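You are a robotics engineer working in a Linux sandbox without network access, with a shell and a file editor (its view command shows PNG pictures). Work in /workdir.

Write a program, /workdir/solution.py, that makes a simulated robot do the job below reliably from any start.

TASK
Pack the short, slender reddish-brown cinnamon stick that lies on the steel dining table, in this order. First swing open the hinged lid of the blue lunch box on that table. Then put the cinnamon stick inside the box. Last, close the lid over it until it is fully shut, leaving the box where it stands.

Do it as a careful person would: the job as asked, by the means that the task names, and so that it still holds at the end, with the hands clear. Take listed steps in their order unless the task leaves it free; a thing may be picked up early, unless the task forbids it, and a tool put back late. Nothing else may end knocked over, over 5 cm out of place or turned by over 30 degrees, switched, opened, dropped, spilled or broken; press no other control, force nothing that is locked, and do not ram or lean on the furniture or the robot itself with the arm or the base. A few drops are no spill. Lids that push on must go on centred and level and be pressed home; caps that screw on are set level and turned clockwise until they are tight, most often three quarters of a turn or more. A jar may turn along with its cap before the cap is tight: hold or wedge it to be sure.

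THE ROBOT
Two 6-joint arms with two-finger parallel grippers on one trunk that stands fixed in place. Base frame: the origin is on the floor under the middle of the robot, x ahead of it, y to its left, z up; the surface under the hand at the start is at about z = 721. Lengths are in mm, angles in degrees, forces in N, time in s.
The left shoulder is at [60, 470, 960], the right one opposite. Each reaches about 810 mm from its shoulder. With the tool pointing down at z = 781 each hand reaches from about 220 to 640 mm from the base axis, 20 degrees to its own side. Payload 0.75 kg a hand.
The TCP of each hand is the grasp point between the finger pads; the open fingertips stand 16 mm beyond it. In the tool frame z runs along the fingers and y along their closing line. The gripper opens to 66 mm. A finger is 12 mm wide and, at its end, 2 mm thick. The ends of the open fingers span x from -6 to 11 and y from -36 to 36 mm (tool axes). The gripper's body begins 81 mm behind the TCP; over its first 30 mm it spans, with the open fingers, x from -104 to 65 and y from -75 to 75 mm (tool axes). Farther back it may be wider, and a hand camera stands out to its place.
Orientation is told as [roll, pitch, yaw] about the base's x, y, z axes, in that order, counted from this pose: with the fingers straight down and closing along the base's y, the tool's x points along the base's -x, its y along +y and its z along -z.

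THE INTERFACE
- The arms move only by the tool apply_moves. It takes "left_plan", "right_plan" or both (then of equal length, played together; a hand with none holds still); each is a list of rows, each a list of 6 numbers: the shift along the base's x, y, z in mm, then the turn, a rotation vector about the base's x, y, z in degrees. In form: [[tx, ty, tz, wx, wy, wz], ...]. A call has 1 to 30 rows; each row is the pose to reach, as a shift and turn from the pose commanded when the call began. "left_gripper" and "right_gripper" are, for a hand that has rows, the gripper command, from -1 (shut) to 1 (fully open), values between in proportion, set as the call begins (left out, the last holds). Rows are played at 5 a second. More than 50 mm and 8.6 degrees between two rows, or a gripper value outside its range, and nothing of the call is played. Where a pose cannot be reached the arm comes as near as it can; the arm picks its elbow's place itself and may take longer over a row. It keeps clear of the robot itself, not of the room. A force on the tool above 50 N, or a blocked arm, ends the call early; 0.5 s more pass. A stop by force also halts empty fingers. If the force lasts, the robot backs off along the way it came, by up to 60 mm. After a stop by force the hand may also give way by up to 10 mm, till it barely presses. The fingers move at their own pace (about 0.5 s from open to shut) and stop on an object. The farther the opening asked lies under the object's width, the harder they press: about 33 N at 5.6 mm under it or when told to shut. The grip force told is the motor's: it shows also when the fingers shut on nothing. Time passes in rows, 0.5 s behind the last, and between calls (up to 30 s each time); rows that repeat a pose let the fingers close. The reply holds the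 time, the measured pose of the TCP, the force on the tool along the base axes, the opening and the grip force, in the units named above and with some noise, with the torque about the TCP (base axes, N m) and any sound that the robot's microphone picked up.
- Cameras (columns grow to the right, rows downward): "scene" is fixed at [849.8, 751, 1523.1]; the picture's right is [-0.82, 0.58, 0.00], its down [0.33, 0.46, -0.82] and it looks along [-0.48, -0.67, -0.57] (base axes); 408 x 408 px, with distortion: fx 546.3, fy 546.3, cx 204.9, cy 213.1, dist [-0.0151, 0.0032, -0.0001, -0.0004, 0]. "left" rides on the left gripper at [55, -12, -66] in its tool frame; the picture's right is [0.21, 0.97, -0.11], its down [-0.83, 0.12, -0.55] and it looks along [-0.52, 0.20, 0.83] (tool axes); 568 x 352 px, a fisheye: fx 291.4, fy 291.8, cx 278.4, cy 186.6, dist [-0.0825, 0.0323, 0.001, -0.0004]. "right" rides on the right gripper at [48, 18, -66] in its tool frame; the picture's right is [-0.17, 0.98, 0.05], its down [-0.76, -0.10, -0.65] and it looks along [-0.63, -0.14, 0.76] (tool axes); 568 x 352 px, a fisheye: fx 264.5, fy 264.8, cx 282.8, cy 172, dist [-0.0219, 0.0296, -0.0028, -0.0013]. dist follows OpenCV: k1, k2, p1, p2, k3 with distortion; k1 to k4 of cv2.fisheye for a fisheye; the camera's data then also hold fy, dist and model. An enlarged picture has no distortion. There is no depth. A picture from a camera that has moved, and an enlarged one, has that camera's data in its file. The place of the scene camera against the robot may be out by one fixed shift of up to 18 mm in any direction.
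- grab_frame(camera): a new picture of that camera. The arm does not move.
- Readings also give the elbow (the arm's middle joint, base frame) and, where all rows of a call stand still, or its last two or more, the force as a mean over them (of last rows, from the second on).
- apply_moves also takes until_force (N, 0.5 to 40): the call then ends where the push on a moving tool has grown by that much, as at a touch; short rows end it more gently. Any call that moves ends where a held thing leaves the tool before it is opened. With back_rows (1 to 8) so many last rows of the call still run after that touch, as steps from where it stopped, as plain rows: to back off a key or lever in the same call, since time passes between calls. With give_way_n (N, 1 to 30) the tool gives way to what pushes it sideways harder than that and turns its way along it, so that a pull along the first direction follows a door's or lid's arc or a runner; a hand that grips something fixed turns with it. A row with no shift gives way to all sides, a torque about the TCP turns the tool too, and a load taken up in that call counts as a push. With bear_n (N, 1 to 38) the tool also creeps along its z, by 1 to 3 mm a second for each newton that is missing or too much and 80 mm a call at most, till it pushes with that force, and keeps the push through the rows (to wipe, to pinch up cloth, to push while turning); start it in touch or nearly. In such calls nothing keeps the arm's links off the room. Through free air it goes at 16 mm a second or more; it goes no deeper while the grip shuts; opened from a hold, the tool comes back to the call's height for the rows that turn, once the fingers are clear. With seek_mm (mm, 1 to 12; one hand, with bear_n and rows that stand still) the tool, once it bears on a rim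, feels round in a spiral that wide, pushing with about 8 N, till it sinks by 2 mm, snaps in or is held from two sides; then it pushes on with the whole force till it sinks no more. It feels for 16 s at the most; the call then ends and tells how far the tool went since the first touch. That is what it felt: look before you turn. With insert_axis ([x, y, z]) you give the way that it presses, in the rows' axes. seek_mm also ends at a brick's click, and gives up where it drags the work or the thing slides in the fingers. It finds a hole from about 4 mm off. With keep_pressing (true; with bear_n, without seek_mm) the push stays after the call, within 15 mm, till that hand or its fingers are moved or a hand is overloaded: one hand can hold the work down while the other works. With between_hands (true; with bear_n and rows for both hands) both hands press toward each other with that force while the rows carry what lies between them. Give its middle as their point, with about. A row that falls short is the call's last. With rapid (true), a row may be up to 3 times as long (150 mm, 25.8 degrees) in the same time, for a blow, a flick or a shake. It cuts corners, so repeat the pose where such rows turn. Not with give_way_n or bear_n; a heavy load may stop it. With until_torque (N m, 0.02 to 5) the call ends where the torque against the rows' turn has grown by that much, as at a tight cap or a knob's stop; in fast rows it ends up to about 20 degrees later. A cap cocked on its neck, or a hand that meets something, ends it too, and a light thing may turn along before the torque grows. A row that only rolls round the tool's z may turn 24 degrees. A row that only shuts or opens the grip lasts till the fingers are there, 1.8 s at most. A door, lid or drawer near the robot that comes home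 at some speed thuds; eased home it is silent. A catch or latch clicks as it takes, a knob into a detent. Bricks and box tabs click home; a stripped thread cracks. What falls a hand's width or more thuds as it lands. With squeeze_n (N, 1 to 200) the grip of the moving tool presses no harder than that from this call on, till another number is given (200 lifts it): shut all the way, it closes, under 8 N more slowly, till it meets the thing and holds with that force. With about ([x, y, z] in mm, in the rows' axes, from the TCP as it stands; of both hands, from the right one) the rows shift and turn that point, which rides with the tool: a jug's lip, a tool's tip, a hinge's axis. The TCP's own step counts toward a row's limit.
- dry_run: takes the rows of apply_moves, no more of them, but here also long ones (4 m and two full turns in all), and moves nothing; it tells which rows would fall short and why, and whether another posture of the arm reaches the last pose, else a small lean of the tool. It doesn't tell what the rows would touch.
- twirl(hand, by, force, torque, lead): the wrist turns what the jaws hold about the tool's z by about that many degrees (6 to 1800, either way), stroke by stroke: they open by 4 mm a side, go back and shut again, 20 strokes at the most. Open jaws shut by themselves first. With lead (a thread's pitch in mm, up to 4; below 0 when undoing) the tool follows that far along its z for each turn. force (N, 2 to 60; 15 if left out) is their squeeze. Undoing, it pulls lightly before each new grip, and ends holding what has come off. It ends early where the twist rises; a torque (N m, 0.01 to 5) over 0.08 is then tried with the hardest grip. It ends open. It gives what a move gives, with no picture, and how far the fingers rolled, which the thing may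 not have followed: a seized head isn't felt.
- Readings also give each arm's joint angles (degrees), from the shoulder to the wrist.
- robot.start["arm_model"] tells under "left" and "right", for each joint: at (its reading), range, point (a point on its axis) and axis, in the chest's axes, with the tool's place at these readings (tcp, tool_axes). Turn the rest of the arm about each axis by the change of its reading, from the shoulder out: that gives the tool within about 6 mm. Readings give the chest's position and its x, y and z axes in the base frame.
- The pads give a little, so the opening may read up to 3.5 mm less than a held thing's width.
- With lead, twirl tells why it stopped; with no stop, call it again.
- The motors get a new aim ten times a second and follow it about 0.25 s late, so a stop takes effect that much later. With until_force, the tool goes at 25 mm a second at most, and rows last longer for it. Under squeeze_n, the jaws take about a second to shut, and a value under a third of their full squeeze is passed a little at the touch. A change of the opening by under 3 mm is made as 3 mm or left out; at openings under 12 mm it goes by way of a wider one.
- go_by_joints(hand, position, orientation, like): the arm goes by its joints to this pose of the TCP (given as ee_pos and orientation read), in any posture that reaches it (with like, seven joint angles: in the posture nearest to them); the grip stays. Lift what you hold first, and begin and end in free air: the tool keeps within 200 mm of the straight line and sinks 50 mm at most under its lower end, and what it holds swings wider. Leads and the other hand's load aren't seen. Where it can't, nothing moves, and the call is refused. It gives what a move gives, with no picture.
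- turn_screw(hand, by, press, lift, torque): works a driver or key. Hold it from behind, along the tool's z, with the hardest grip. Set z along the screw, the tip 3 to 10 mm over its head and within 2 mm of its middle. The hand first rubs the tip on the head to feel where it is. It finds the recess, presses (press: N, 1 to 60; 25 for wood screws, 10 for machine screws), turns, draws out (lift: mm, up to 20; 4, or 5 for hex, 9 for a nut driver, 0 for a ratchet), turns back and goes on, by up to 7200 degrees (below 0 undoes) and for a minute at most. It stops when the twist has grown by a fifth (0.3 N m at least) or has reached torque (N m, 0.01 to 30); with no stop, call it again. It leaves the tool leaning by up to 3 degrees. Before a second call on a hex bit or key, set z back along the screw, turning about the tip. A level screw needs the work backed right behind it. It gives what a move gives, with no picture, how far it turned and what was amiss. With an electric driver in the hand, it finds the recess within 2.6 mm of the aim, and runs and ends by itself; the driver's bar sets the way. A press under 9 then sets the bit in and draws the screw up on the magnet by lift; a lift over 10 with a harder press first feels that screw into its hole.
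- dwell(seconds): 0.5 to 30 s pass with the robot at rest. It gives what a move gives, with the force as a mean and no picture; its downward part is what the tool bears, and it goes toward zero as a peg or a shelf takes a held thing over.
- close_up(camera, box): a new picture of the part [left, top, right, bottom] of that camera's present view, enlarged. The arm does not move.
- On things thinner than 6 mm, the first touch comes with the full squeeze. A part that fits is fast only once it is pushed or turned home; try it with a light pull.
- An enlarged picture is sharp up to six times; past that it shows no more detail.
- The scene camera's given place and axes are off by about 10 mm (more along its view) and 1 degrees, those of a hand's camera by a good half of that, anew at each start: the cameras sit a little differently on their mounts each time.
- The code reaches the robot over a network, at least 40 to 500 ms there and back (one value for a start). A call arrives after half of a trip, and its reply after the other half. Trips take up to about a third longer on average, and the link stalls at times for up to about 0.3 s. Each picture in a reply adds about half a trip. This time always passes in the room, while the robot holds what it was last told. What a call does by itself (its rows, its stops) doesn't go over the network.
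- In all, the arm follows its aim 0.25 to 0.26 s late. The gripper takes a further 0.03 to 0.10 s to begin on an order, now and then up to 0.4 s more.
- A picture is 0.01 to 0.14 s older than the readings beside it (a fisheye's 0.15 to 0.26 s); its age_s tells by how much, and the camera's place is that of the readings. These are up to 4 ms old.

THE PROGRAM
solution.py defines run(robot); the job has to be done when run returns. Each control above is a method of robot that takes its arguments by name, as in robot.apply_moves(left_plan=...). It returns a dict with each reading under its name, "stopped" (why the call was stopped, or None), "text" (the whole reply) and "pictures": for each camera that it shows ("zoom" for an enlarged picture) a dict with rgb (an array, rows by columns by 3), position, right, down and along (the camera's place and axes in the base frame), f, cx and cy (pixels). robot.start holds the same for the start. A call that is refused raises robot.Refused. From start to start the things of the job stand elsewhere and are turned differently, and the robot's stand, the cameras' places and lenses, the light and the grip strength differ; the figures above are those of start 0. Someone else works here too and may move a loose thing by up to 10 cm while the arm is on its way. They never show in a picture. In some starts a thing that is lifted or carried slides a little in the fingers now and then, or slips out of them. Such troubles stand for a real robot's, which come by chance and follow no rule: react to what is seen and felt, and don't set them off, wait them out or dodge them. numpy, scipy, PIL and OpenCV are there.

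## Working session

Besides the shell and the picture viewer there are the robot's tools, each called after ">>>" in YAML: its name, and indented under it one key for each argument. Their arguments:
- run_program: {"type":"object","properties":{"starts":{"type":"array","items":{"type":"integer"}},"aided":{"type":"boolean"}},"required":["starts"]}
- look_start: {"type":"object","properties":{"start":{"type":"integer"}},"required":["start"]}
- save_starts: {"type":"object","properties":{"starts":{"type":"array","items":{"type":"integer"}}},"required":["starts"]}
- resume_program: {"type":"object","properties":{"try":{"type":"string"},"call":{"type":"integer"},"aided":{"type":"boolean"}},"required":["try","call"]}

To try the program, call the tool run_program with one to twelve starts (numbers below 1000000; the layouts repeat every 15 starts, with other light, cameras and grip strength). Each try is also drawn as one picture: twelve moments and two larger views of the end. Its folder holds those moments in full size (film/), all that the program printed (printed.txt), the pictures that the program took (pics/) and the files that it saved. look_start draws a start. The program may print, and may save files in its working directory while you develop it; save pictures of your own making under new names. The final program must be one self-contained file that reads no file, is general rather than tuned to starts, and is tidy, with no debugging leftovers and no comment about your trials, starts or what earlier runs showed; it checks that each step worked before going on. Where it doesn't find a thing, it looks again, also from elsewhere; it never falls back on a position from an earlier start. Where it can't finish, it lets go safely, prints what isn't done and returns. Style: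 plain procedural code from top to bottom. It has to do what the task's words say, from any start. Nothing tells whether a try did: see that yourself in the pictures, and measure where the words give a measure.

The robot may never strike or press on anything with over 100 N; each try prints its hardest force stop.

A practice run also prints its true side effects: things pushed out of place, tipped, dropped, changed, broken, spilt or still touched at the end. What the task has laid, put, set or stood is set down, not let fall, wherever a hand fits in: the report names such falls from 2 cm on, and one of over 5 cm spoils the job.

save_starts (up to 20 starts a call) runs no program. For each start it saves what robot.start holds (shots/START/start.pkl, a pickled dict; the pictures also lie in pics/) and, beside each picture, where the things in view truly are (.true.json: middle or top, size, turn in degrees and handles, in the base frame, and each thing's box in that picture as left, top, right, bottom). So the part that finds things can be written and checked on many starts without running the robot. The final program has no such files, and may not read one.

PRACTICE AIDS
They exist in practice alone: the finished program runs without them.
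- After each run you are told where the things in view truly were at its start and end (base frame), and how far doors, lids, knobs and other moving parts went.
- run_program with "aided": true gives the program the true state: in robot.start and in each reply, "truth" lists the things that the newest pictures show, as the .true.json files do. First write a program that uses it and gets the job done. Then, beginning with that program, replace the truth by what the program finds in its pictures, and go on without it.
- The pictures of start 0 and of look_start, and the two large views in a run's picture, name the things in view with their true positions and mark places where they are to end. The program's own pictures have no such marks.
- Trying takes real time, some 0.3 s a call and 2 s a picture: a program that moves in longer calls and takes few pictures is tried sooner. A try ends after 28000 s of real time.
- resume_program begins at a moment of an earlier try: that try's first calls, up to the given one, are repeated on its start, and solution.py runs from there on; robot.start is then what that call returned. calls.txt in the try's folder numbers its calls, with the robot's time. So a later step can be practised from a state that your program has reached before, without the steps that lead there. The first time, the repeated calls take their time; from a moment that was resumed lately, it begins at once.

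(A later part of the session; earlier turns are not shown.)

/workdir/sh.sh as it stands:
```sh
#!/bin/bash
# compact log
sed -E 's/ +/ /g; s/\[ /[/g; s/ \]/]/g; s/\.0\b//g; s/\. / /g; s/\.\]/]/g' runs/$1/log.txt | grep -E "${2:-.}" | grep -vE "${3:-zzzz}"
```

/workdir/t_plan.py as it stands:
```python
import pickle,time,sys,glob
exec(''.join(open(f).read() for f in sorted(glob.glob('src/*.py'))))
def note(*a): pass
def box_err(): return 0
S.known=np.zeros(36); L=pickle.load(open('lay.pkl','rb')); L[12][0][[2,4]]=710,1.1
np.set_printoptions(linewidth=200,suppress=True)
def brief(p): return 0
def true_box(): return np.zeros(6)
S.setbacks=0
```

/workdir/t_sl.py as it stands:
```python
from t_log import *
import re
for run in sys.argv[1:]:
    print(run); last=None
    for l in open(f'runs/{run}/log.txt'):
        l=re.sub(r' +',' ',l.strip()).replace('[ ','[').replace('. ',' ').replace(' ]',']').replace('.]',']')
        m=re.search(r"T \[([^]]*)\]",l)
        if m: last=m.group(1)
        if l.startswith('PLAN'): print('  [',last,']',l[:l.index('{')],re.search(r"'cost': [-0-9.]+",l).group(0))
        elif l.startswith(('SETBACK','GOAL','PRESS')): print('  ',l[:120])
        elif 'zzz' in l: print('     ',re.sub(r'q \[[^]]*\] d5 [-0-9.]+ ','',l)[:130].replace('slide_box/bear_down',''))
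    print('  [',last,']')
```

>>> run_program:
  starts: [326,315,179,151,321,322,324,328]
  aided: true

```text
start 326: the program ran to its end; ended at 853 s after 371 calls; force stops 0; side effects: none; picture: runs/087_start326/film.png
truly, at the start (base frame, mm): lunch box lid middle [499.0, -25.0, 785.0], turned to -0.0 degrees (shut 0.0, open 105.0); cinnamon quill middle [331.0, 141.0, 725.0], turned 64.0 degrees; chopstick middle [478.0, 206.0, 722.0], turned -5.0 degrees; chopstick middle [474.0, 241.0, 722.0], turned 3.0 degrees; lunch box middle [499.0, -23.0, 740.0], turned 0.0 degrees; used rice bowl middle [433.0, 348.0, 746.0], turned -72.0 degrees; table drawer middle [408.0, 102.0, 622.0], slid to 0.0 (shut 0.0, open 255.0)
truly, at the end (base frame, mm): lunch box lid middle [510.0, -24.0, 785.0], turned to -0.0 degrees (shut 0.0, open 105.0); used rice bowl middle [433.0, 348.0, 746.0], turned -72.0 degrees; chopstick middle [474.0, 241.0, 722.0], turned 3.0 degrees; chopstick middle [478.0, 206.0, 722.0], turned -5.0 degrees
truly, parts that move: lunch box lid turns from 0 (shut) to 105 (open) degrees: -0 at the start, -0 to 105 on the way, -0 at the end; table drawer slides from 0 (shut) to 255 (open) mm: 0 at the start, 0 to 0 on the way, 0 at the end
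Done: find the box and the stick
fault box 2 [26. 17.  0. 14.  0.  0.]
Setback: the box has been moved
Done: open the lid
Setback: the stick lies elsewhere now
fault drop 0.39
Setback: FAULT drop
Done: lay the stick in the box
Done: shut the lid
Done: leave the box in its place

start 315: the program ran to its end; ended at 618 s after 295 calls; force stops 0; side effects: none; picture: runs/087_start315/film.png
truly, at the start (base frame, mm): lunch box lid middle [460.0, 25.0, 785.0], turned to -0.0 degrees (shut 0.0, open 105.0); cinnamon quill middle [290.0, 5.0, 728.0], turned 71.0 degrees; chopstick middle [371.0, 296.0, 724.0], turned 1.0 degrees; chopstick middle [370.0, 310.0, 724.0], turned 1.0 degrees; lunch box middle [460.0, 28.0, 742.0], turned -6.0 degrees; used rice bowl middle [301.0, 395.0, 748.0], turned -101.0 degrees; table drawer middle [357.0, 76.0, 624.0], slid to 0.0 (shut 0.0, open 255.0)
truly, at the end (base frame, mm): lunch box lid middle [461.0, 27.0, 785.0], turned to -0.0 degrees (shut 0.0, open 105.0); cinnamon quill middle [405.0, 25.0, 732.0], turned 85.0 degrees; lunch box top [462.0, 29.0, 725.0], turned -5.0 degrees; used rice bowl middle [301.0, 395.0, 748.0], turned -101.0 degrees; chopstick middle [370.0, 310.0, 724.0], turned 1.0 degrees; chopstick middle [371.0, 296.0, 724.0], turned 1.0 degrees
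truly, parts that move: lunch box lid turns from 0 (shut) to 105 (open) degrees: -0 at the start, -0 to 105 on the way, -0 at the end; table drawer slides from 0 (shut) to 255 (open) mm: 0 at the start, 0 to 0 on the way, 0 at the end
Done: find the box and the stick
fault box 1 [ 37.  21.   0. -14.   0.   0.]
Setback: the box has been moved
Done: open the lid
Setback: the stick is not where it was
fault drop 0.31
Setback: FAULT drop
Done: lay the stick in the box
Done: shut the lid
Done: leave the box in its place

start 179: the program ran to its end; ended at 1132 s after 240 calls; force stops 0; side effects: none; picture: runs/087_start179/film.png
truly, at the start (base frame, mm): lunch box lid middle [348.0, -170.0, 790.0], turned to -0.0 degrees (shut 0.0, open 105.0); cinnamon quill middle [294.0, -12.0, 730.0], turned -126.0 degrees; lunch box middle [347.0, -172.0, 745.0], turned 157.0 degrees; chopstick middle [371.0, 154.0, 727.0], turned -4.0 degrees; chopstick middle [372.0, 168.0, 727.0], turned -4.0 degrees; used rice bowl middle [379.0, 253.0, 751.0], turned -94.0 degrees; table drawer middle [396.0, 31.0, 627.0], slid to 0.0 (shut 0.0, open 255.0)
truly, at the end (base frame, mm): lunch box lid middle [320.0, -160.0, 793.0], turned to 2.6 degrees (shut 0.0, open 105.0); cinnamon quill middle [294.0, -12.0, 730.0], turned -126.0 degrees; used rice bowl middle [379.0, 253.0, 751.0], turned -94.0 degrees; lunch box middle [320.0, -162.0, 745.0], turned 165.0 degrees; chopstick middle [372.0, 168.0, 727.0], turned -4.0 degrees; chopstick middle [371.0, 154.0, 727.0], turned -4.0 degrees
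truly, parts that move: lunch box lid turns from 0 (shut) to 105 (open) degrees: -0 at the start, -0 to 105 on the way, 2.6 at the end; table drawer slides from 0 (shut) to 255 (open) mm: 0 at the start, 0 to 0 on the way, 0 at the end
Done: find the box and the stick
fault box 3 [ 26. -25.   0. -14.   0.   0.]
Setback: the box has been moved
Done: open the lid
Setback: the arms cannot get at both sides of the box
Setback: the arms cannot get at both sides of the box
Setback: the arms cannot get at both sides of the box
Setback: the arms cannot get at both sides of the box
Setback: the arms cannot get at both sides of the box
Setback: the arms cannot get at both sides of the box
Setback: the arms cannot get at both sides of the box
Setback: the arms cannot get at both sides of the box
Setback: the arms cannot get at both sides of the box
Setback: the arms cannot get at both sides of the box
Setback: the arms cannot get at both sides of the box
Setback: the arms cannot get at both sides of the box
Setback: the arms cannot get at both sides of the box
Setback: the arms cannot get at both sides of the box
Setback: the arms cannot get at both sides of the box
Setback: the arms cannot get at both sides of the box
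Setback: the arms cannot get at both sides of the box
Setback: the arms cannot get at both sides of the box
Setback: the arms cannot get at both sides of the box
Not done: lay the stick in the box
Not done: shut the lid
Not done: leave the box in its place

start 151: the program ran to its end; ended at 746 s after 335 calls; force stops 0; side effects: none; picture: runs/087_start151/film.png
truly, at the start (base frame, mm): lunch box lid middle [508.0, -62.0, 786.0], turned to -0.0 degrees (shut 0.0, open 105.0); cinnamon quill middle [262.0, 42.0, 729.0], turned -127.0 degrees; lunch box middle [508.0, -65.0, 743.0], turned -178.0 degrees; chopstick middle [411.0, 176.0, 726.0], turned 10.0 degrees; used rice bowl middle [417.0, 266.0, 749.0], turned -94.0 degrees; chopstick middle [429.0, 109.0, 726.0], turned -4.0 degrees; table drawer middle [351.0, 112.0, 626.0], slid to 0.0 (shut 0.0, open 255.0)
truly, at the end (base frame, mm): lunch box lid middle [511.0, -66.0, 786.0], turned to -0.0 degrees (shut 0.0, open 105.0); cinnamon quill middle [459.0, -59.0, 732.0], turned -88.0 degrees; used rice bowl middle [417.0, 266.0, 749.0], turned -94.0 degrees; chopstick middle [411.0, 176.0, 726.0], turned 10.0 degrees; chopstick middle [429.0, 109.0, 726.0], turned -4.0 degrees
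truly, parts that move: lunch box lid turns from 0 (shut) to 105 (open) degrees: -0 at the start, -0 to 105 on the way, -0 at the end; table drawer slides from 0 (shut) to 255 (open) mm: 0 at the start, 0 to 0 on the way, 0 at the end
Done: find the box and the stick
fault box 1 [-49.  -8.   0.   8.   0.   0.]
Setback: the box has been moved
Done: open the lid
Setback: the stick is not where it was
fault drop 0.28
Setback: FAULT drop
Done: lay the stick in the box
Done: shut the lid
Done: leave the box in its place

start 321: the program ran to its end; ended at 704 s after 310 calls; force stops 0; side effects: none; picture: runs/087_start321/film.png
truly, at the start (base frame, mm): lunch box lid middle [347.0, 107.0, 785.0], turned to -0.0 degrees (shut 0.0, open 105.0); cinnamon quill middle [247.0, -63.0, 728.0], turned -45.0 degrees; lunch box top [349.0, 107.0, 726.0], turned -87.0 degrees; chopstick middle [309.0, 251.0, 726.0], turned 3.0 degrees; chopstick middle [308.0, 265.0, 726.0], turned 3.0 degrees; lunch box middle [349.0, 107.0, 743.0], turned -87.0 degrees; used rice bowl middle [291.0, 376.0, 749.0], turned -93.0 degrees; table drawer middle [360.0, 132.0, 626.0], slid to 0.0 (shut 0.0, open 255.0)
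truly, at the end (base frame, mm): lunch box lid middle [351.0, 105.0, 785.0], turned to -0.0 degrees (shut 0.0, open 105.0); cinnamon quill middle [343.0, 101.0, 732.0], turned 4.0 degrees; lunch box top [354.0, 105.0, 726.0], turned -88.0 degrees; used rice bowl middle [291.0, 376.0, 749.0], turned -93.0 degrees; chopstick middle [308.0, 265.0, 726.0], turned 3.0 degrees; chopstick middle [309.0, 251.0, 726.0], turned 3.0 degrees; lunch box middle [354.0, 105.0, 743.0], turned -88.0 degrees
truly, parts that move: lunch box lid turns from 0 (shut) to 105 (open) degrees: -0 at the start, -0 to 105 on the way, -0 at the end; table drawer slides from 0 (shut) to 255 (open) mm: 0 at the start, 0 to 0 on the way, 0 at the end
Done: find the box and the stick
fault box 2 [-56.   2.   0. -13.   0.   0.]
Setback: the box has been moved
Done: open the lid
Setback: the stick lies elsewhere now
fault drop 0.47
Setback: FAULT drop
Done: lay the stick in the box
Done: shut the lid
Done: leave the box in its place

start 322: the program ran to its end; ended at 806 s after 344 calls; force stops 0; side effects: none; picture: runs/087_start322/film.png
truly, at the start (base frame, mm): lunch box lid middle [511.0, 223.0, 790.0], turned to -0.0 degrees (shut 0.0, open 105.0); cinnamon quill middle [310.0, 202.0, 727.0], turned 111.0 degrees; used rice bowl middle [357.0, 471.0, 748.0], turned -104.0 degrees; chopstick middle [419.0, 385.0, 724.0], turned 4.0 degrees; chopstick middle [420.0, 371.0, 724.0], turned 4.0 degrees; lunch box middle [513.0, 224.0, 743.0], turned -66.0 degrees; table drawer middle [416.0, 173.0, 624.0], slid to 0.0 (shut 0.0, open 255.0)
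truly, at the end (base frame, mm): lunch box lid middle [513.0, 216.0, 790.0], turned to -0.0 degrees (shut 0.0, open 105.0); cinnamon quill middle [497.0, 238.0, 731.0], turned 85.0 degrees; used rice bowl middle [357.0, 471.0, 748.0], turned -104.0 degrees; chopstick middle [420.0, 371.0, 724.0], turned 4.0 degrees; chopstick middle [419.0, 385.0, 724.0], turned 4.0 degrees; lunch box middle [516.0, 217.0, 743.0], turned -66.0 degrees
truly, parts that move: lunch box lid turns from 0 (shut) to 105 (open) degrees: -0 at the start, -0 to 105 on the way, -0 at the end; table drawer slides from 0 (shut) to 255 (open) mm: 0 at the start, 0 to 0 on the way, 0 at the end
Done: find the box and the stick
fault box 1 [  4. -32.   0.   2.   0.   0.]
Setback: the box has been moved
Done: open the lid
Setback: the stick is not where it was
fault drop 0.32
Setback: FAULT drop
Done: lay the stick in the box
Done: shut the lid
Done: leave the box in its place

start 324: the program ran to its end; ended at 1420 s after 604 calls; force stops 0; side effects: none; picture: runs/087_start324/film.png
truly, at the start (base frame, mm): lunch box lid middle [484.0, -107.0, 781.0], turned to -0.0 degrees (shut 0.0, open 105.0); cinnamon quill middle [312.0, 36.0, 723.0], turned -109.0 degrees; chopstick middle [494.0, 153.0, 720.0], turned 22.0 degrees; lunch box middle [484.0, -109.0, 738.0], turned 167.0 degrees; chopstick middle [520.0, 218.0, 720.0], turned 3.0 degrees; used rice bowl middle [529.0, 317.0, 744.0], turned -55.0 degrees; table drawer middle [393.0, 78.0, 620.0], slid to 0.0 (shut 0.0, open 255.0)
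truly, at the end (base frame, mm): lunch box lid middle [487.0, -112.0, 781.0], turned to -0.0 degrees (shut 0.0, open 105.0); used rice bowl middle [529.0, 317.0, 744.0], turned -55.0 degrees; chopstick middle [520.0, 218.0, 720.0], turned 3.0 degrees; chopstick middle [494.0, 153.0, 720.0], turned 22.0 degrees; lunch box middle [486.0, -114.0, 738.0], turned 162.0 degrees
truly, parts that move: lunch box lid turns from 0 (shut) to 105 (open) degrees: -0 at the start, -0 to 105 on the way, -0 at the end; table drawer slides from 0 (shut) to 255 (open) mm: 0 at the start, 0 to 0 on the way, 0 at the end
Done: find the box and the stick
fault box 2 [ -8. -59.   0.  11.   0.   0.]
Setback: the right hand does not see the box
Done: open the lid
Setback: the stick is not where it was
fault drop 0.38
Setback: FAULT drop
Setback: the stick lies elsewhere now
Done: lay the stick in the box
Done: shut the lid
Done: leave the box in its place

start 328: the program ran to its end; ended at 943 s after 412 calls; force stops 0; side effects: none; picture: runs/087_start328/film.png
truly, at the start (base frame, mm): lunch box lid middle [490.0, -139.0, 782.0], turned to -0.0 degrees (shut 0.0, open 105.0); cinnamon quill middle [294.0, -134.0, 726.0], turned -149.0 degrees; chopstick middle [433.0, 23.0, 723.0], turned -5.0 degrees; chopstick middle [432.0, 9.0, 723.0], turned -5.0 degrees; used rice bowl middle [489.0, 130.0, 747.0], turned -87.0 degrees; lunch box middle [493.0, -138.0, 740.0], turned -69.0 degrees; table drawer middle [417.0, 55.0, 623.0], slid to 0.0 (shut 0.0, open 255.0)
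truly, at the end (base frame, mm): 
truly, parts that move: lunch box lid turns from 0 (shut) to 105 (open) degrees: -0 at the start, -0 to 105 on the way, -0 at the end; table drawer slides from 0 (shut) to 255 (open) mm: 0 at the start, 0 to 0 on the way, 0 at the end
Done: find the box and the stick
fault box 3 [ 34. -32.   0.  13.   0.   0.]
Setback: the box has been moved
Done: open the lid
Setback: the stick lies elsewhere now
fault drop 0.52
Setback: FAULT drop
Setback: the left arm cannot reach that far
Done: lay the stick in the box
Done: shut the lid
Done: leave the box in its place
```

```bash
cd /workdir && python3 t_g.py 87 | awk '{printf "%s%s", $0, (NR%2? " | ":"\n")}' | sed 's/dent/d/g; s/pushed/p/g; s/dyaw/y/g; s/lift/l/g'; echo; python3 t_sl.py 087_start324 | grep -v GOAL | sed "s/'cost'://" | paste - - ; ./sh.sh 087_start328 . | grep -B4 -A3 "cannot reach" | cut -c1-190
```

```text
087_151 r s5 d 2.6 F 6 p -1 y 0 x 14 z 11.8 l 20 Fz -3 | 087_151 r s5 d 1.3 F 4 p 0 y -232 x 14 z 13.5 l 14 Fz 1
087_315 l s5 d 0.6 F 5 p 1 y 0 x 14 z 15.6 l 17 Fz -1 | 087_315 l s5 d 2.4 F 6 p 1 y 1 x 14 z 16.3 l 26 Fz -6
087_321 l s5 d 1.4 F 9 p 0 y -1 x 3 z 13.2 l 23 Fz -3 | 087_321 l s5 d 1.7 F 11 p 1 y 0 x 4 z 13.1 l 21 Fz -6
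087_322 l s5 d 0.4 F 11 p 0 y 0 x 6 z 11.0 l 24 Fz -1 | 087_322 l s5 d 0.4 F 12 p 1 y 1 x 9 z 12.3 l 18 Fz 1
087_324 r s5 d 0.4 F 7 p 0 y 0 x 10 z 13.0 l 14 Fz 2 | 087_324 r s5 d 0.3 F 8 p 2 y 0 x 10 z 12.6 l 23 Fz -4
087_326 l s5 d 0.2 F 7 p -0 y -1 x 3 z 12.0 l 22 Fz -0 | 087_326 r s5 d -0.5 F 8 p -2 y 1 x 8 z 16.3 l 18 Fz -3
087_328 r s5 d 0.1 F 4 p -1 y 0 x 5 z 10.0 l 23 Fz -4 | 087_328 r s5 d 0.3 F 6 p -1 y -1 x 2 z 10.8 l 16 Fz 2

087_start324	  [ 484 -109 167 -0 ] PLAN the box's wall   91.0
  [ 436 -97 167 -0 ] PLAN the catch   22.0	   SETBACK open_lid the right hand does not see the box
  [ 436 -97 167 -0 ] PLAN the box's wall   80.0	  [ 452 -100 171 -0 ] PLAN the box's wall   99.0
  [ 432 -95 171 -0 ] PLAN the catch   19.0	  [ 433 -93 172 2.6 ] PLAN the lid's rim   28.0
  [ 433 -107 173 105 ] PLAN the stick   2.0	   SETBACK pack2 the stick is not where it was
  [ 433 -107 173 105 ] PLAN the stick   11.0	   SETBACK pack2 FAULT drop
  [ 433 -107 173 105 ] PLAN the lid's rim   1.0	  [ 478 -56 151 2.6 ] PLAN the lid's rim   62.0
  [ 467 -87 163 74.2 ] PLAN the lid's rim   8.0	  [ 467 -87 163 105 ] PLAN the stick   15.0
   SETBACK pack2 the stick lies elsewhere now	  [ 467 -87 163 105 ] PLAN the lid's rim   9.0
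  [ 449 -53 162 2.6 ] PLAN the box's wall   67.0	  [ 492 -68 158 2.6 ] PLAN the lid's rim   49.0
  [ 497 -85 155 105 ] PLAN the stick   38.0	  [ 496 -85 155 105 ] PLAN the lid's rim   8.0
  [ 495 -44 179 105 ] PLAN the lid's rim   7.0	  [ 501 -34 179 2.6 ] PLAN the lid's top   -31.0
   PRESS 24	  [ 500 -32 179 -0 ] PLAN the box's wall   39.0
  [ 486 -114 162 -0 ]	
#248 raise_lid/swing_lid r [495 -191 841] e [-1.3 -0.5 0.6] q [20 30 115 114 39 -29] d5 0.75 F [-1 -2 -11] 66.1 T [533 -169 -70 20.6] 0 [410, -103, 726]
check left True 0.83 [10.4 -15.4 -2.1 1.7 -0.6 -1.9] [0.7 0.5 -0.3 -3.2 0.3 2.1]
#250 settle/glide l [460 -112 832] e [-0.1 2.6 -1.7] q [60 59 48 -30 34 -29] d5 0.38 F [-13 24 5] 65.1 T [533 -169 -70 20.7] 0 [410, -103, 726]
#251 settle/glide l [461 -116 834] e [0.4 -1.1 -0.6] q [60 60 46 -30 36 -30] d5 -0.34 F [-12 26 3] 65.1 T [533 -169 -70 20.7] 0 [410, -103, 726]
SETBACK pack2 the left arm cannot reach that far
#252 let_go/glide l [434 -97 858] e [-0.3 1.2 -6.9] q [62 50 60 -35 33 -24] d5 -0.26 F [13 -24 -5] 65.1 T [533 -169 -70 20.7] 0 
#253 let_go/grip l [434 -97 858] e [-0 0.1 -0.1] q [62 50 60 -35 33 -24] d5 0.03 F [13 -25 -5] 65.1 T [533 -169 -70 20.7] 0 
#254 let_go/glide r [478 -223 866] e [2.2 1.5 1.5] q [16 23 122 110 41 -27] d5 0.27 F [13 5 -9] 66.1 T [533 -169 -70 2.6] 0 
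```

View /workdir/runs/087_start328/film.png

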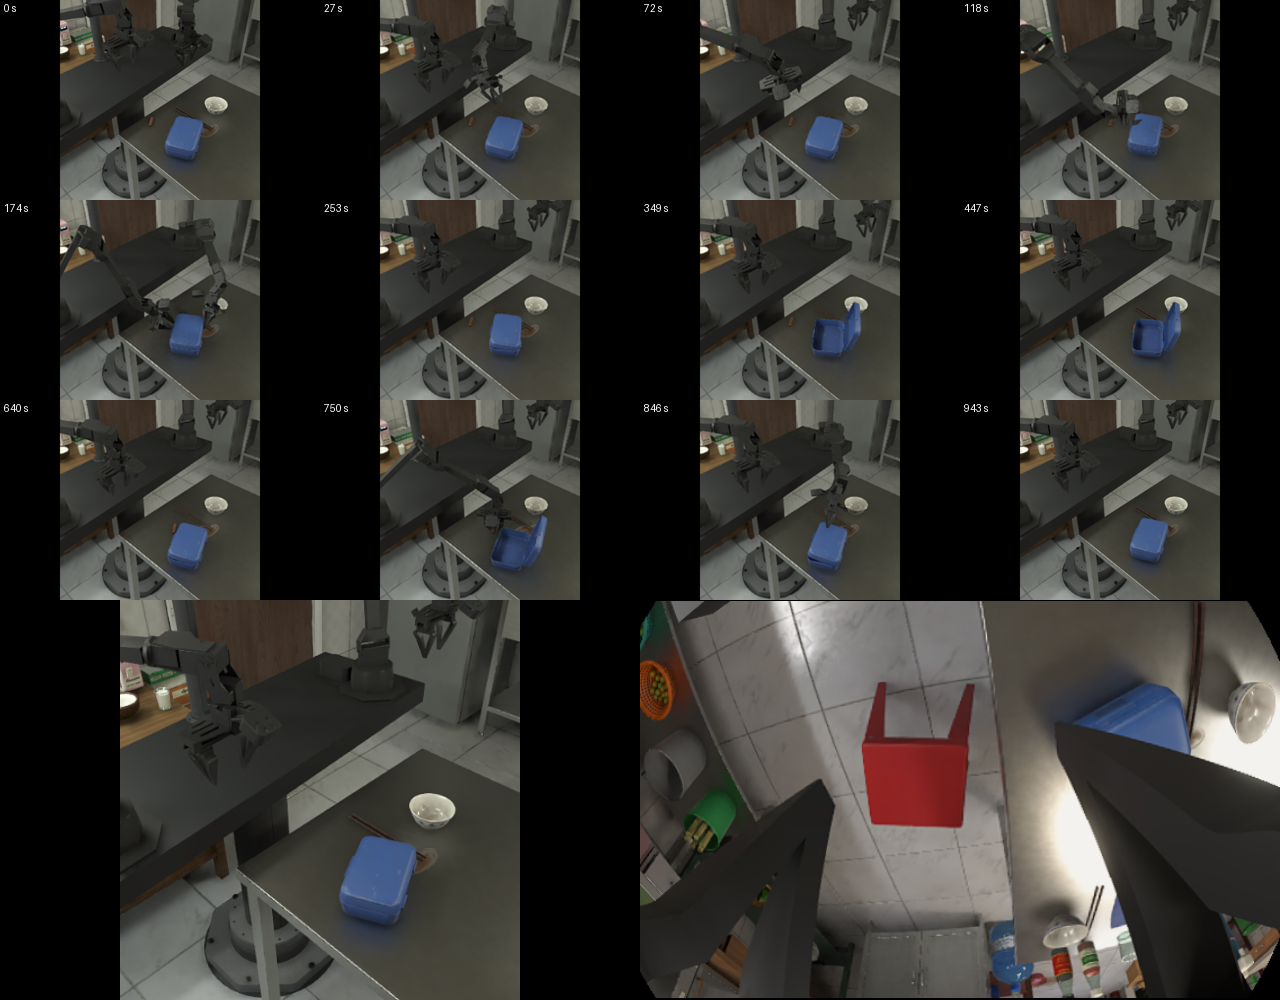

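```bash
cd /workdir && ./sh.sh 087_start324 "fork_lid/|PLAN the lid's rim \{'hand|swing_lid/glide" | sed -E 's/d5 [-0-9.]* //; s/fork_lid.swing_lid//; s/ \[[0-9, -]*\] *$//' | cut -c1-150 | tail -42
```

```text
#285  r [351 -84 828] e [-1.5 -0.4 -1.3] q [67 37 88 -41 62 -122] F [-6 -15 2] 64.7 T [476 -58 152 86.4] 0
#286  r [352 -65 806] e [-1 0.7 -1.9] q [67 47 74 -35 73 -134] F [-7 -18 3] 64.7 T [478 -56 151 2.9] 0
#287  r [353 -58 799] e [0.7 0.3 -0.1] q [67 52 66 -33 79 -140] F [-7 -19 2] 64.7 T [478 -56 151 2.6] 0
#288  r [344 -46 815] e [1.1 0.2 -0.4] q [68 53 61 -32 85 -142] F [-6 -16 2] 64.7 T [478 -56 151 2.6] 0
#289 swing_lid/glide r [327 -29 852] e [-0 -0.6 -4.5] q [70 52 54 -32 92 -144] F [0 -2 -7] 64.7 T [478 -56 151 2.6] 0
#321 swing_lid/glide l [505 34 897] e [1.9 -0.4 1] q [30 48 62 63 60 -13] F [23 -15 -6] 66.1 T [473 -78 156 24] 0
#328 swing_lid/glide r [267 -77 881] e [-0.3 -1.4 -1.5] q [86 42 89 117 -94 -35] F [0 -2 -7] 65.5 T [467 -87 163 74.2] 0
PLAN the lid's rim {'hand': 'right', 'spot': (92.5, -58.5, 135), 'lower': 1, 'shut': (-20, 20), 'wide': (0, 0), 'cost': 8}
#350  r [364 -110 878] e [-0.8 -1 -1.5] q [69 32 94 124 -72 -79] F [0 4 5] 65.5 T [467 -87 163 74.2] 0
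#351  r [359 -128 882] e [0.8 -0.3 0.7] q [68 26 103 122 -65 -70] F [4 15 -5] 46.5 T [467 -87 163 88.2] 0
#352  r [344 -167 877] e [-0.1 1.3 2.7] q [66 16 121 113 -50 -46] F [4 13 -5] 43.4 T [467 -87 163 105] 0
#353  r [311 -166 905] e [-1.2 -0 0.4] q [72 11 122 119 -56 -48] F [5 10 -7] 65.5 T [467 -87 163 105] 0
#354 swing_lid/glide r [282 -163 944] e [0.7 0.1 1.8] q [76 5 120 125 -63 -53] F [1 0 -10] 65.5 T [467 -87 163 105] 0
PLAN the lid's rim {'hand': 'right', 'spot': (92.5, -58.5, 135), 'lower': -1, 'shut': (20, 50), 'wide': (0, 0), 'cost': 9}
#387  r [343 -174 866] e [0.3 0 0.5] q [65 16 125 -72 44 -37] F [-7 -9 3] 65.5 T [467 -87 163 105] 0
#388  r [359 -128 870] e [-1.5 0.3 -2.9] q [67 24 110 -64 53 -63] F [-4 -12 2] 50.7 T [479 -76 159 98.9] 0
#389  r [379 -86 857] e [0.2 -1.3 -2.5] q [67 34 95 -59 58 -87] F [-6 -13 3] 57.7 T [480 -75 159 73.4] 0
#390  r [392 -51 828] e [1 -0.6 -1.7] q [67 44 79 -52 64 -110] F [-6 -17 3] 64.7 T [477 -77 161 32.9] 0
#391  r [394 -35 806] e [1 -1.3 -0.4] q [67 51 70 -48 68 -122] F [-7 -19 3] 64.7 T [477 -78 162 15.8] 0
#392  r [390 -28 797] e [-0.8 0.5 -0.2] q [67 54 64 -45 71 -128] F [-6 -20 4] 64.7 T [471 -74 163 10.3] 0
#393  r [377 -21 808] e [0.9 -1.3 -3.7] q [69 54 62 -44 74 -130] F [0 -3 -7] 64.7 T [460 -65 163 15.4] 0
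#394 swing_lid/glide r [353 -6 847] e [0.4 2.1 -0] q [72 52 59 -43 80 -132] F [0 -2 -7] 64.7 T [449 -53 162 2.6] 0
#444 swing_lid/glide l [506 28 892] e [1.2 -0.8 2] q [31 46 67 66 52 -12] F [21 -14 -7] 66.1 T [492 -83 156 30] 0
#451 swing_lid/glide r [289 -111 883] e [0.7 0.1 0.7] q [83 36 104 110 -86 -31] F [1 -3 -8] 66.1 T [497 -85 155 105] 0
PLAN the lid's rim {'hand': 'right', 'spot': (100, -25, 180), 'lower': 1, 'shut': (0, 50), 'wide': (20, 0), 'cost': 8}
#537  r [361 -145 841] e [-1.9 -1.8 -2.3] q [72 40 106 -77 75 156] F [-5 -9 6] 65.8 T [496 -85 155 105] 0 
#538  r [383 -109 853] e [0.5 2.7 -0.2] q [71 41 100 -82 73 128] F [-5 -11 7] 51 T [506 -79 153 94.5] 0 
#539  r [406 -79 844] e [0.2 -2.4 -2.7] q [68 43 94 -81 65 96] F [-6 -13 5] 58 T [507 -79 153 68.4] 0 
#540  r [422 -46 824] e [-0.6 0.4 -0.5] q [66 46 83 -68 57 59] F [-8 -15 4] 65 T [504 -79 154 26.8] 0 
#541  r [426 -32 803] e [-0.6 -0.7 -1.7] q [64 51 72 -53 59 33] F [-9 -17 4] 65 T [499 -77 155 11.5] 0 
#542  r [425 -26 797] e [-0.5 -0.1 -0.5] q [63 53 66 -47 62 22] F [-9 -19 3] 65 T [495 -74 155 8] 0 
#543  r [412 -20 809] e [0.8 -0 -4.4] q [65 53 64 -44 66 19] F [0 0 -8] 65 T [483 -67 155 17.7] 0 
#544 swing_lid/glide r [388 -9 848] e [0.4 2 -1] q [67 49 63 -42 71 17] F [3 6 -8] 65 T [461 -35 160 37.7] 5 
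PLAN the lid's rim {'hand': 'right', 'spot': (92.5, -58.5, 135), 'lower': 1, 'shut': (-20, 50), 'wide': (0, 0), 'cost': 7}
#561  r [402 -162 869] e [-0.8 -0.3 -1.2] q [54 16 123 -86 27 134] F [-8 -8 3] 65 T [495 -44 179 105] 0 
#562  r [408 -112 876] e [0.1 -1.4 -2.3] q [59 23 110 -74 37 108] F [-4 -13 3] 51 T [504 -32 176 97.5] 0 
#563  r [413 -61 863] e [-0.4 0.6 -0.9] q [63 33 95 -66 44 83] F [-6 -14 2] 58 T [504 -31 176 70.6] 0 
#564  r [416 -25 832] e [0.4 -1.7 -1.5] q [65 43 81 -58 50 61] F [-7 -16 2] 65 T [504 -34 178 31.2] 0 
#565  r [411 -6 808] e [-1 1.2 -1.5] q [66 50 71 -52 56 46] F [-7 -19 3] 65 T [501 -32 178 14.3] 0 
#566  r [409 -3 800] e [0.1 -1 -0.2] q [66 53 67 -50 59 41] F [-8 -19 3] 65 T [501 -33 179 8] 0 
#567  r [392 2 810] e [-0.4 -0.8 -4.2] q [68 52 67 -49 62 40] F [7 13 -7] 65 T [501 -34 179 2.6] 0 
#568 swing_lid/glide r [365 8 851] e [0.2 0.8 1.6] q [71 47 67 -47 67 39] F [8 19 -6] 65 T [501 -34 179 2.6] 0 
```

```bash
cd /workdir && cat > t_lw.py <<'EOF'
import glob,re,sys,numpy as np
for run in sorted(glob.glob('runs/[01]*_*')):
    if int(run[5:8])<int(sys.argv[1]): continue
    try: lines=open(run+'/log.txt').read().split('\n')
    except Exception: continue
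    T=None; cur=None
    for l in lines:
        m=re.search(r"T \[([^]]*)\] (\S*)",l)
        if m: T=np.array(m.group(1).split(),float); tilt=float(m.group(2) or 0) if re.match(r'^[0-9.]+$',m.group(2)) else 0; cur and cur[2].append(tilt)
        if l.startswith("PLAN the lid's rim {'hand") and T is not None and T[3]>90: cur=[re.sub(r"'\w+': |[ ']",'',l[19:]),T,[0]]
        if cur and l.startswith(('LID','SETBACK')):
            print(run[5:].replace('start',''),cur[0],'%.0f/%.0f'%(np.linalg.norm((T-cur[1])[:2]),T[2]-cur[1][2]),'t%.0f'%max(cur[2]),'' if T[3]<4 else 'LID %.0f'%T[3]); cur=None
EOF
python3 t_lw.py 51 | paste - -
```

```text
051_154 {right,(92.5,-58.5,135),1,(0,50),(20,0),5.0} 1/0 t0 	051_156 {left,(-100,-25,0),-1,(0,50),(20,0),5.0} 1/-1 t0 
051_157 {left,(-100,-25,0),-1,(0,50),(0,0),1.0} 1/0 t0 	051_160 {left,(-100,-25,0),-1,(-20,50),(0,0),9.0} 4/-2 t0 
051_162 {left,(-100,-25,0),-1,(-20,50),(0,0),9.0} 1/-1 t0 	051_163 {left,(-92.5,-58.5,45),-1,(0,50),(0,0),3.0} 2/-2 t0 
051_164 {right,(92.5,-58.5,135),-1,(0,50),(0,0),2.0} 1/1 t0 	052_109 {right,(92.5,-58.5,135),1,(0,50),(0,0),7.0} 2/1 t0 
052_169 {right,(100,-25,180),1,(0,50),(0,0),8.0} 0/1 t0 	052_171 {right,(92.5,-58.5,135),1,(20,50),(0,0),5.0} 3/1 t0 
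052_172 {left,(-50,-66,90),-1,(0,50),(-20,0),6.0} 1/-1 t0 	052_173 {right,(50,-66,90),1,(0,50),(-20,0),5.0} 1/1 t0 
052_174 {right,(92.5,-58.5,135),-1,(0,50),(0,0),1.0} 0/0 t0 	052_178 {left,(-92.5,-58.5,45),-1,(0,50),(0,0),6.0} 3/-1 t0 
052_179 {right,(50,-66,90),-1,(0,50),(0,0),4.0} 0/0 t0 	055_315 {left,(-92.5,-58.5,45),1,(20,50),(0,0),7.0} 0/0 t0 
055_317 {left,(-92.5,-58.5,45),-1,(0,50),(20,0),5.0} 0/0 t0 	055_325 {left,(-100,-25,0),-1,(-20,50),(0,0),10.0} 30/-9 t1 LID 105
055_325 {left,(-92.5,-58.5,45),-1,(-20,50),(0,0),10.0} 3/-2 t0 	055_327 {left,(-100,-25,0),-1,(-20,50),(0,0),8.0} 5/-1 t0 
077_315 {left,(-92.5,-58.5,45),1,(20,50),(0,0),6.0} 0/0 t0 	077_318 {left,(-100,-25,0),-1,(-40,50),(20,0),21.0} 8/-4 t0 
077_319 {right,(100,-25,180),1,(0,50),(0,-12),8.0} 1/1 t0 	077_323 {right,(0,-66,90),1,(0,50),(-20,0),5.0} 1/0 t0 
077_326 {left,(-100,-25,0),1,(0,50),(-40,0),11.0} 1/-1 t0 	077_326 {left,(-100,-25,0),1,(0,50),(-40,0),13.0} 1/0 t0 
087_151 {right,(92.5,-58.5,135),-1,(20,50),(0,0),5.0} 1/0 t0 	087_179 {right,(50,-66,90),1,(0,50),(0,0),5.0} 0/0 t0 
087_315 {left,(-92.5,-58.5,45),-1,(-20,50),(0,0),7.0} 0/0 t0 	087_321 {right,(92.5,-58.5,135),1,(0,50),(0,0),4.0} 6/0 t0 
087_322 {left,(-100,-25,0),-1,(0,50),(0,0),4.0} 1/-1 t0 	087_324 {right,(92.5,-58.5,135),-1,(0,50),(0,0),1.0} 68/-22 t0 
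087_324 {right,(92.5,-58.5,135),-1,(20,50),(0,0),9.0} 38/-1 t0 	087_324 {right,(100,-25,180),1,(0,50),(20,0),8.0} 41/24 t5 LID 105
087_324 {right,(92.5,-58.5,135),1,(-20,50),(0,0),7.0} 12/0 t0 	087_326 {right,(-100,-25,0),-1,(0,50),(20,-12),14.0} 1/0 t0 
087_326 {left,(-92.5,-58.5,45),-1,(-40,50),(0,0),10.0} 1/0 t0 	087_328 {left,(-92.5,-58.5,45),-1,(0,50),(0,0),6.0} 3/-1 t0 
087_328 {left,(-100,-25,0),-1,(0,50),(20,-12),26.0} 4/0 t0 	
```

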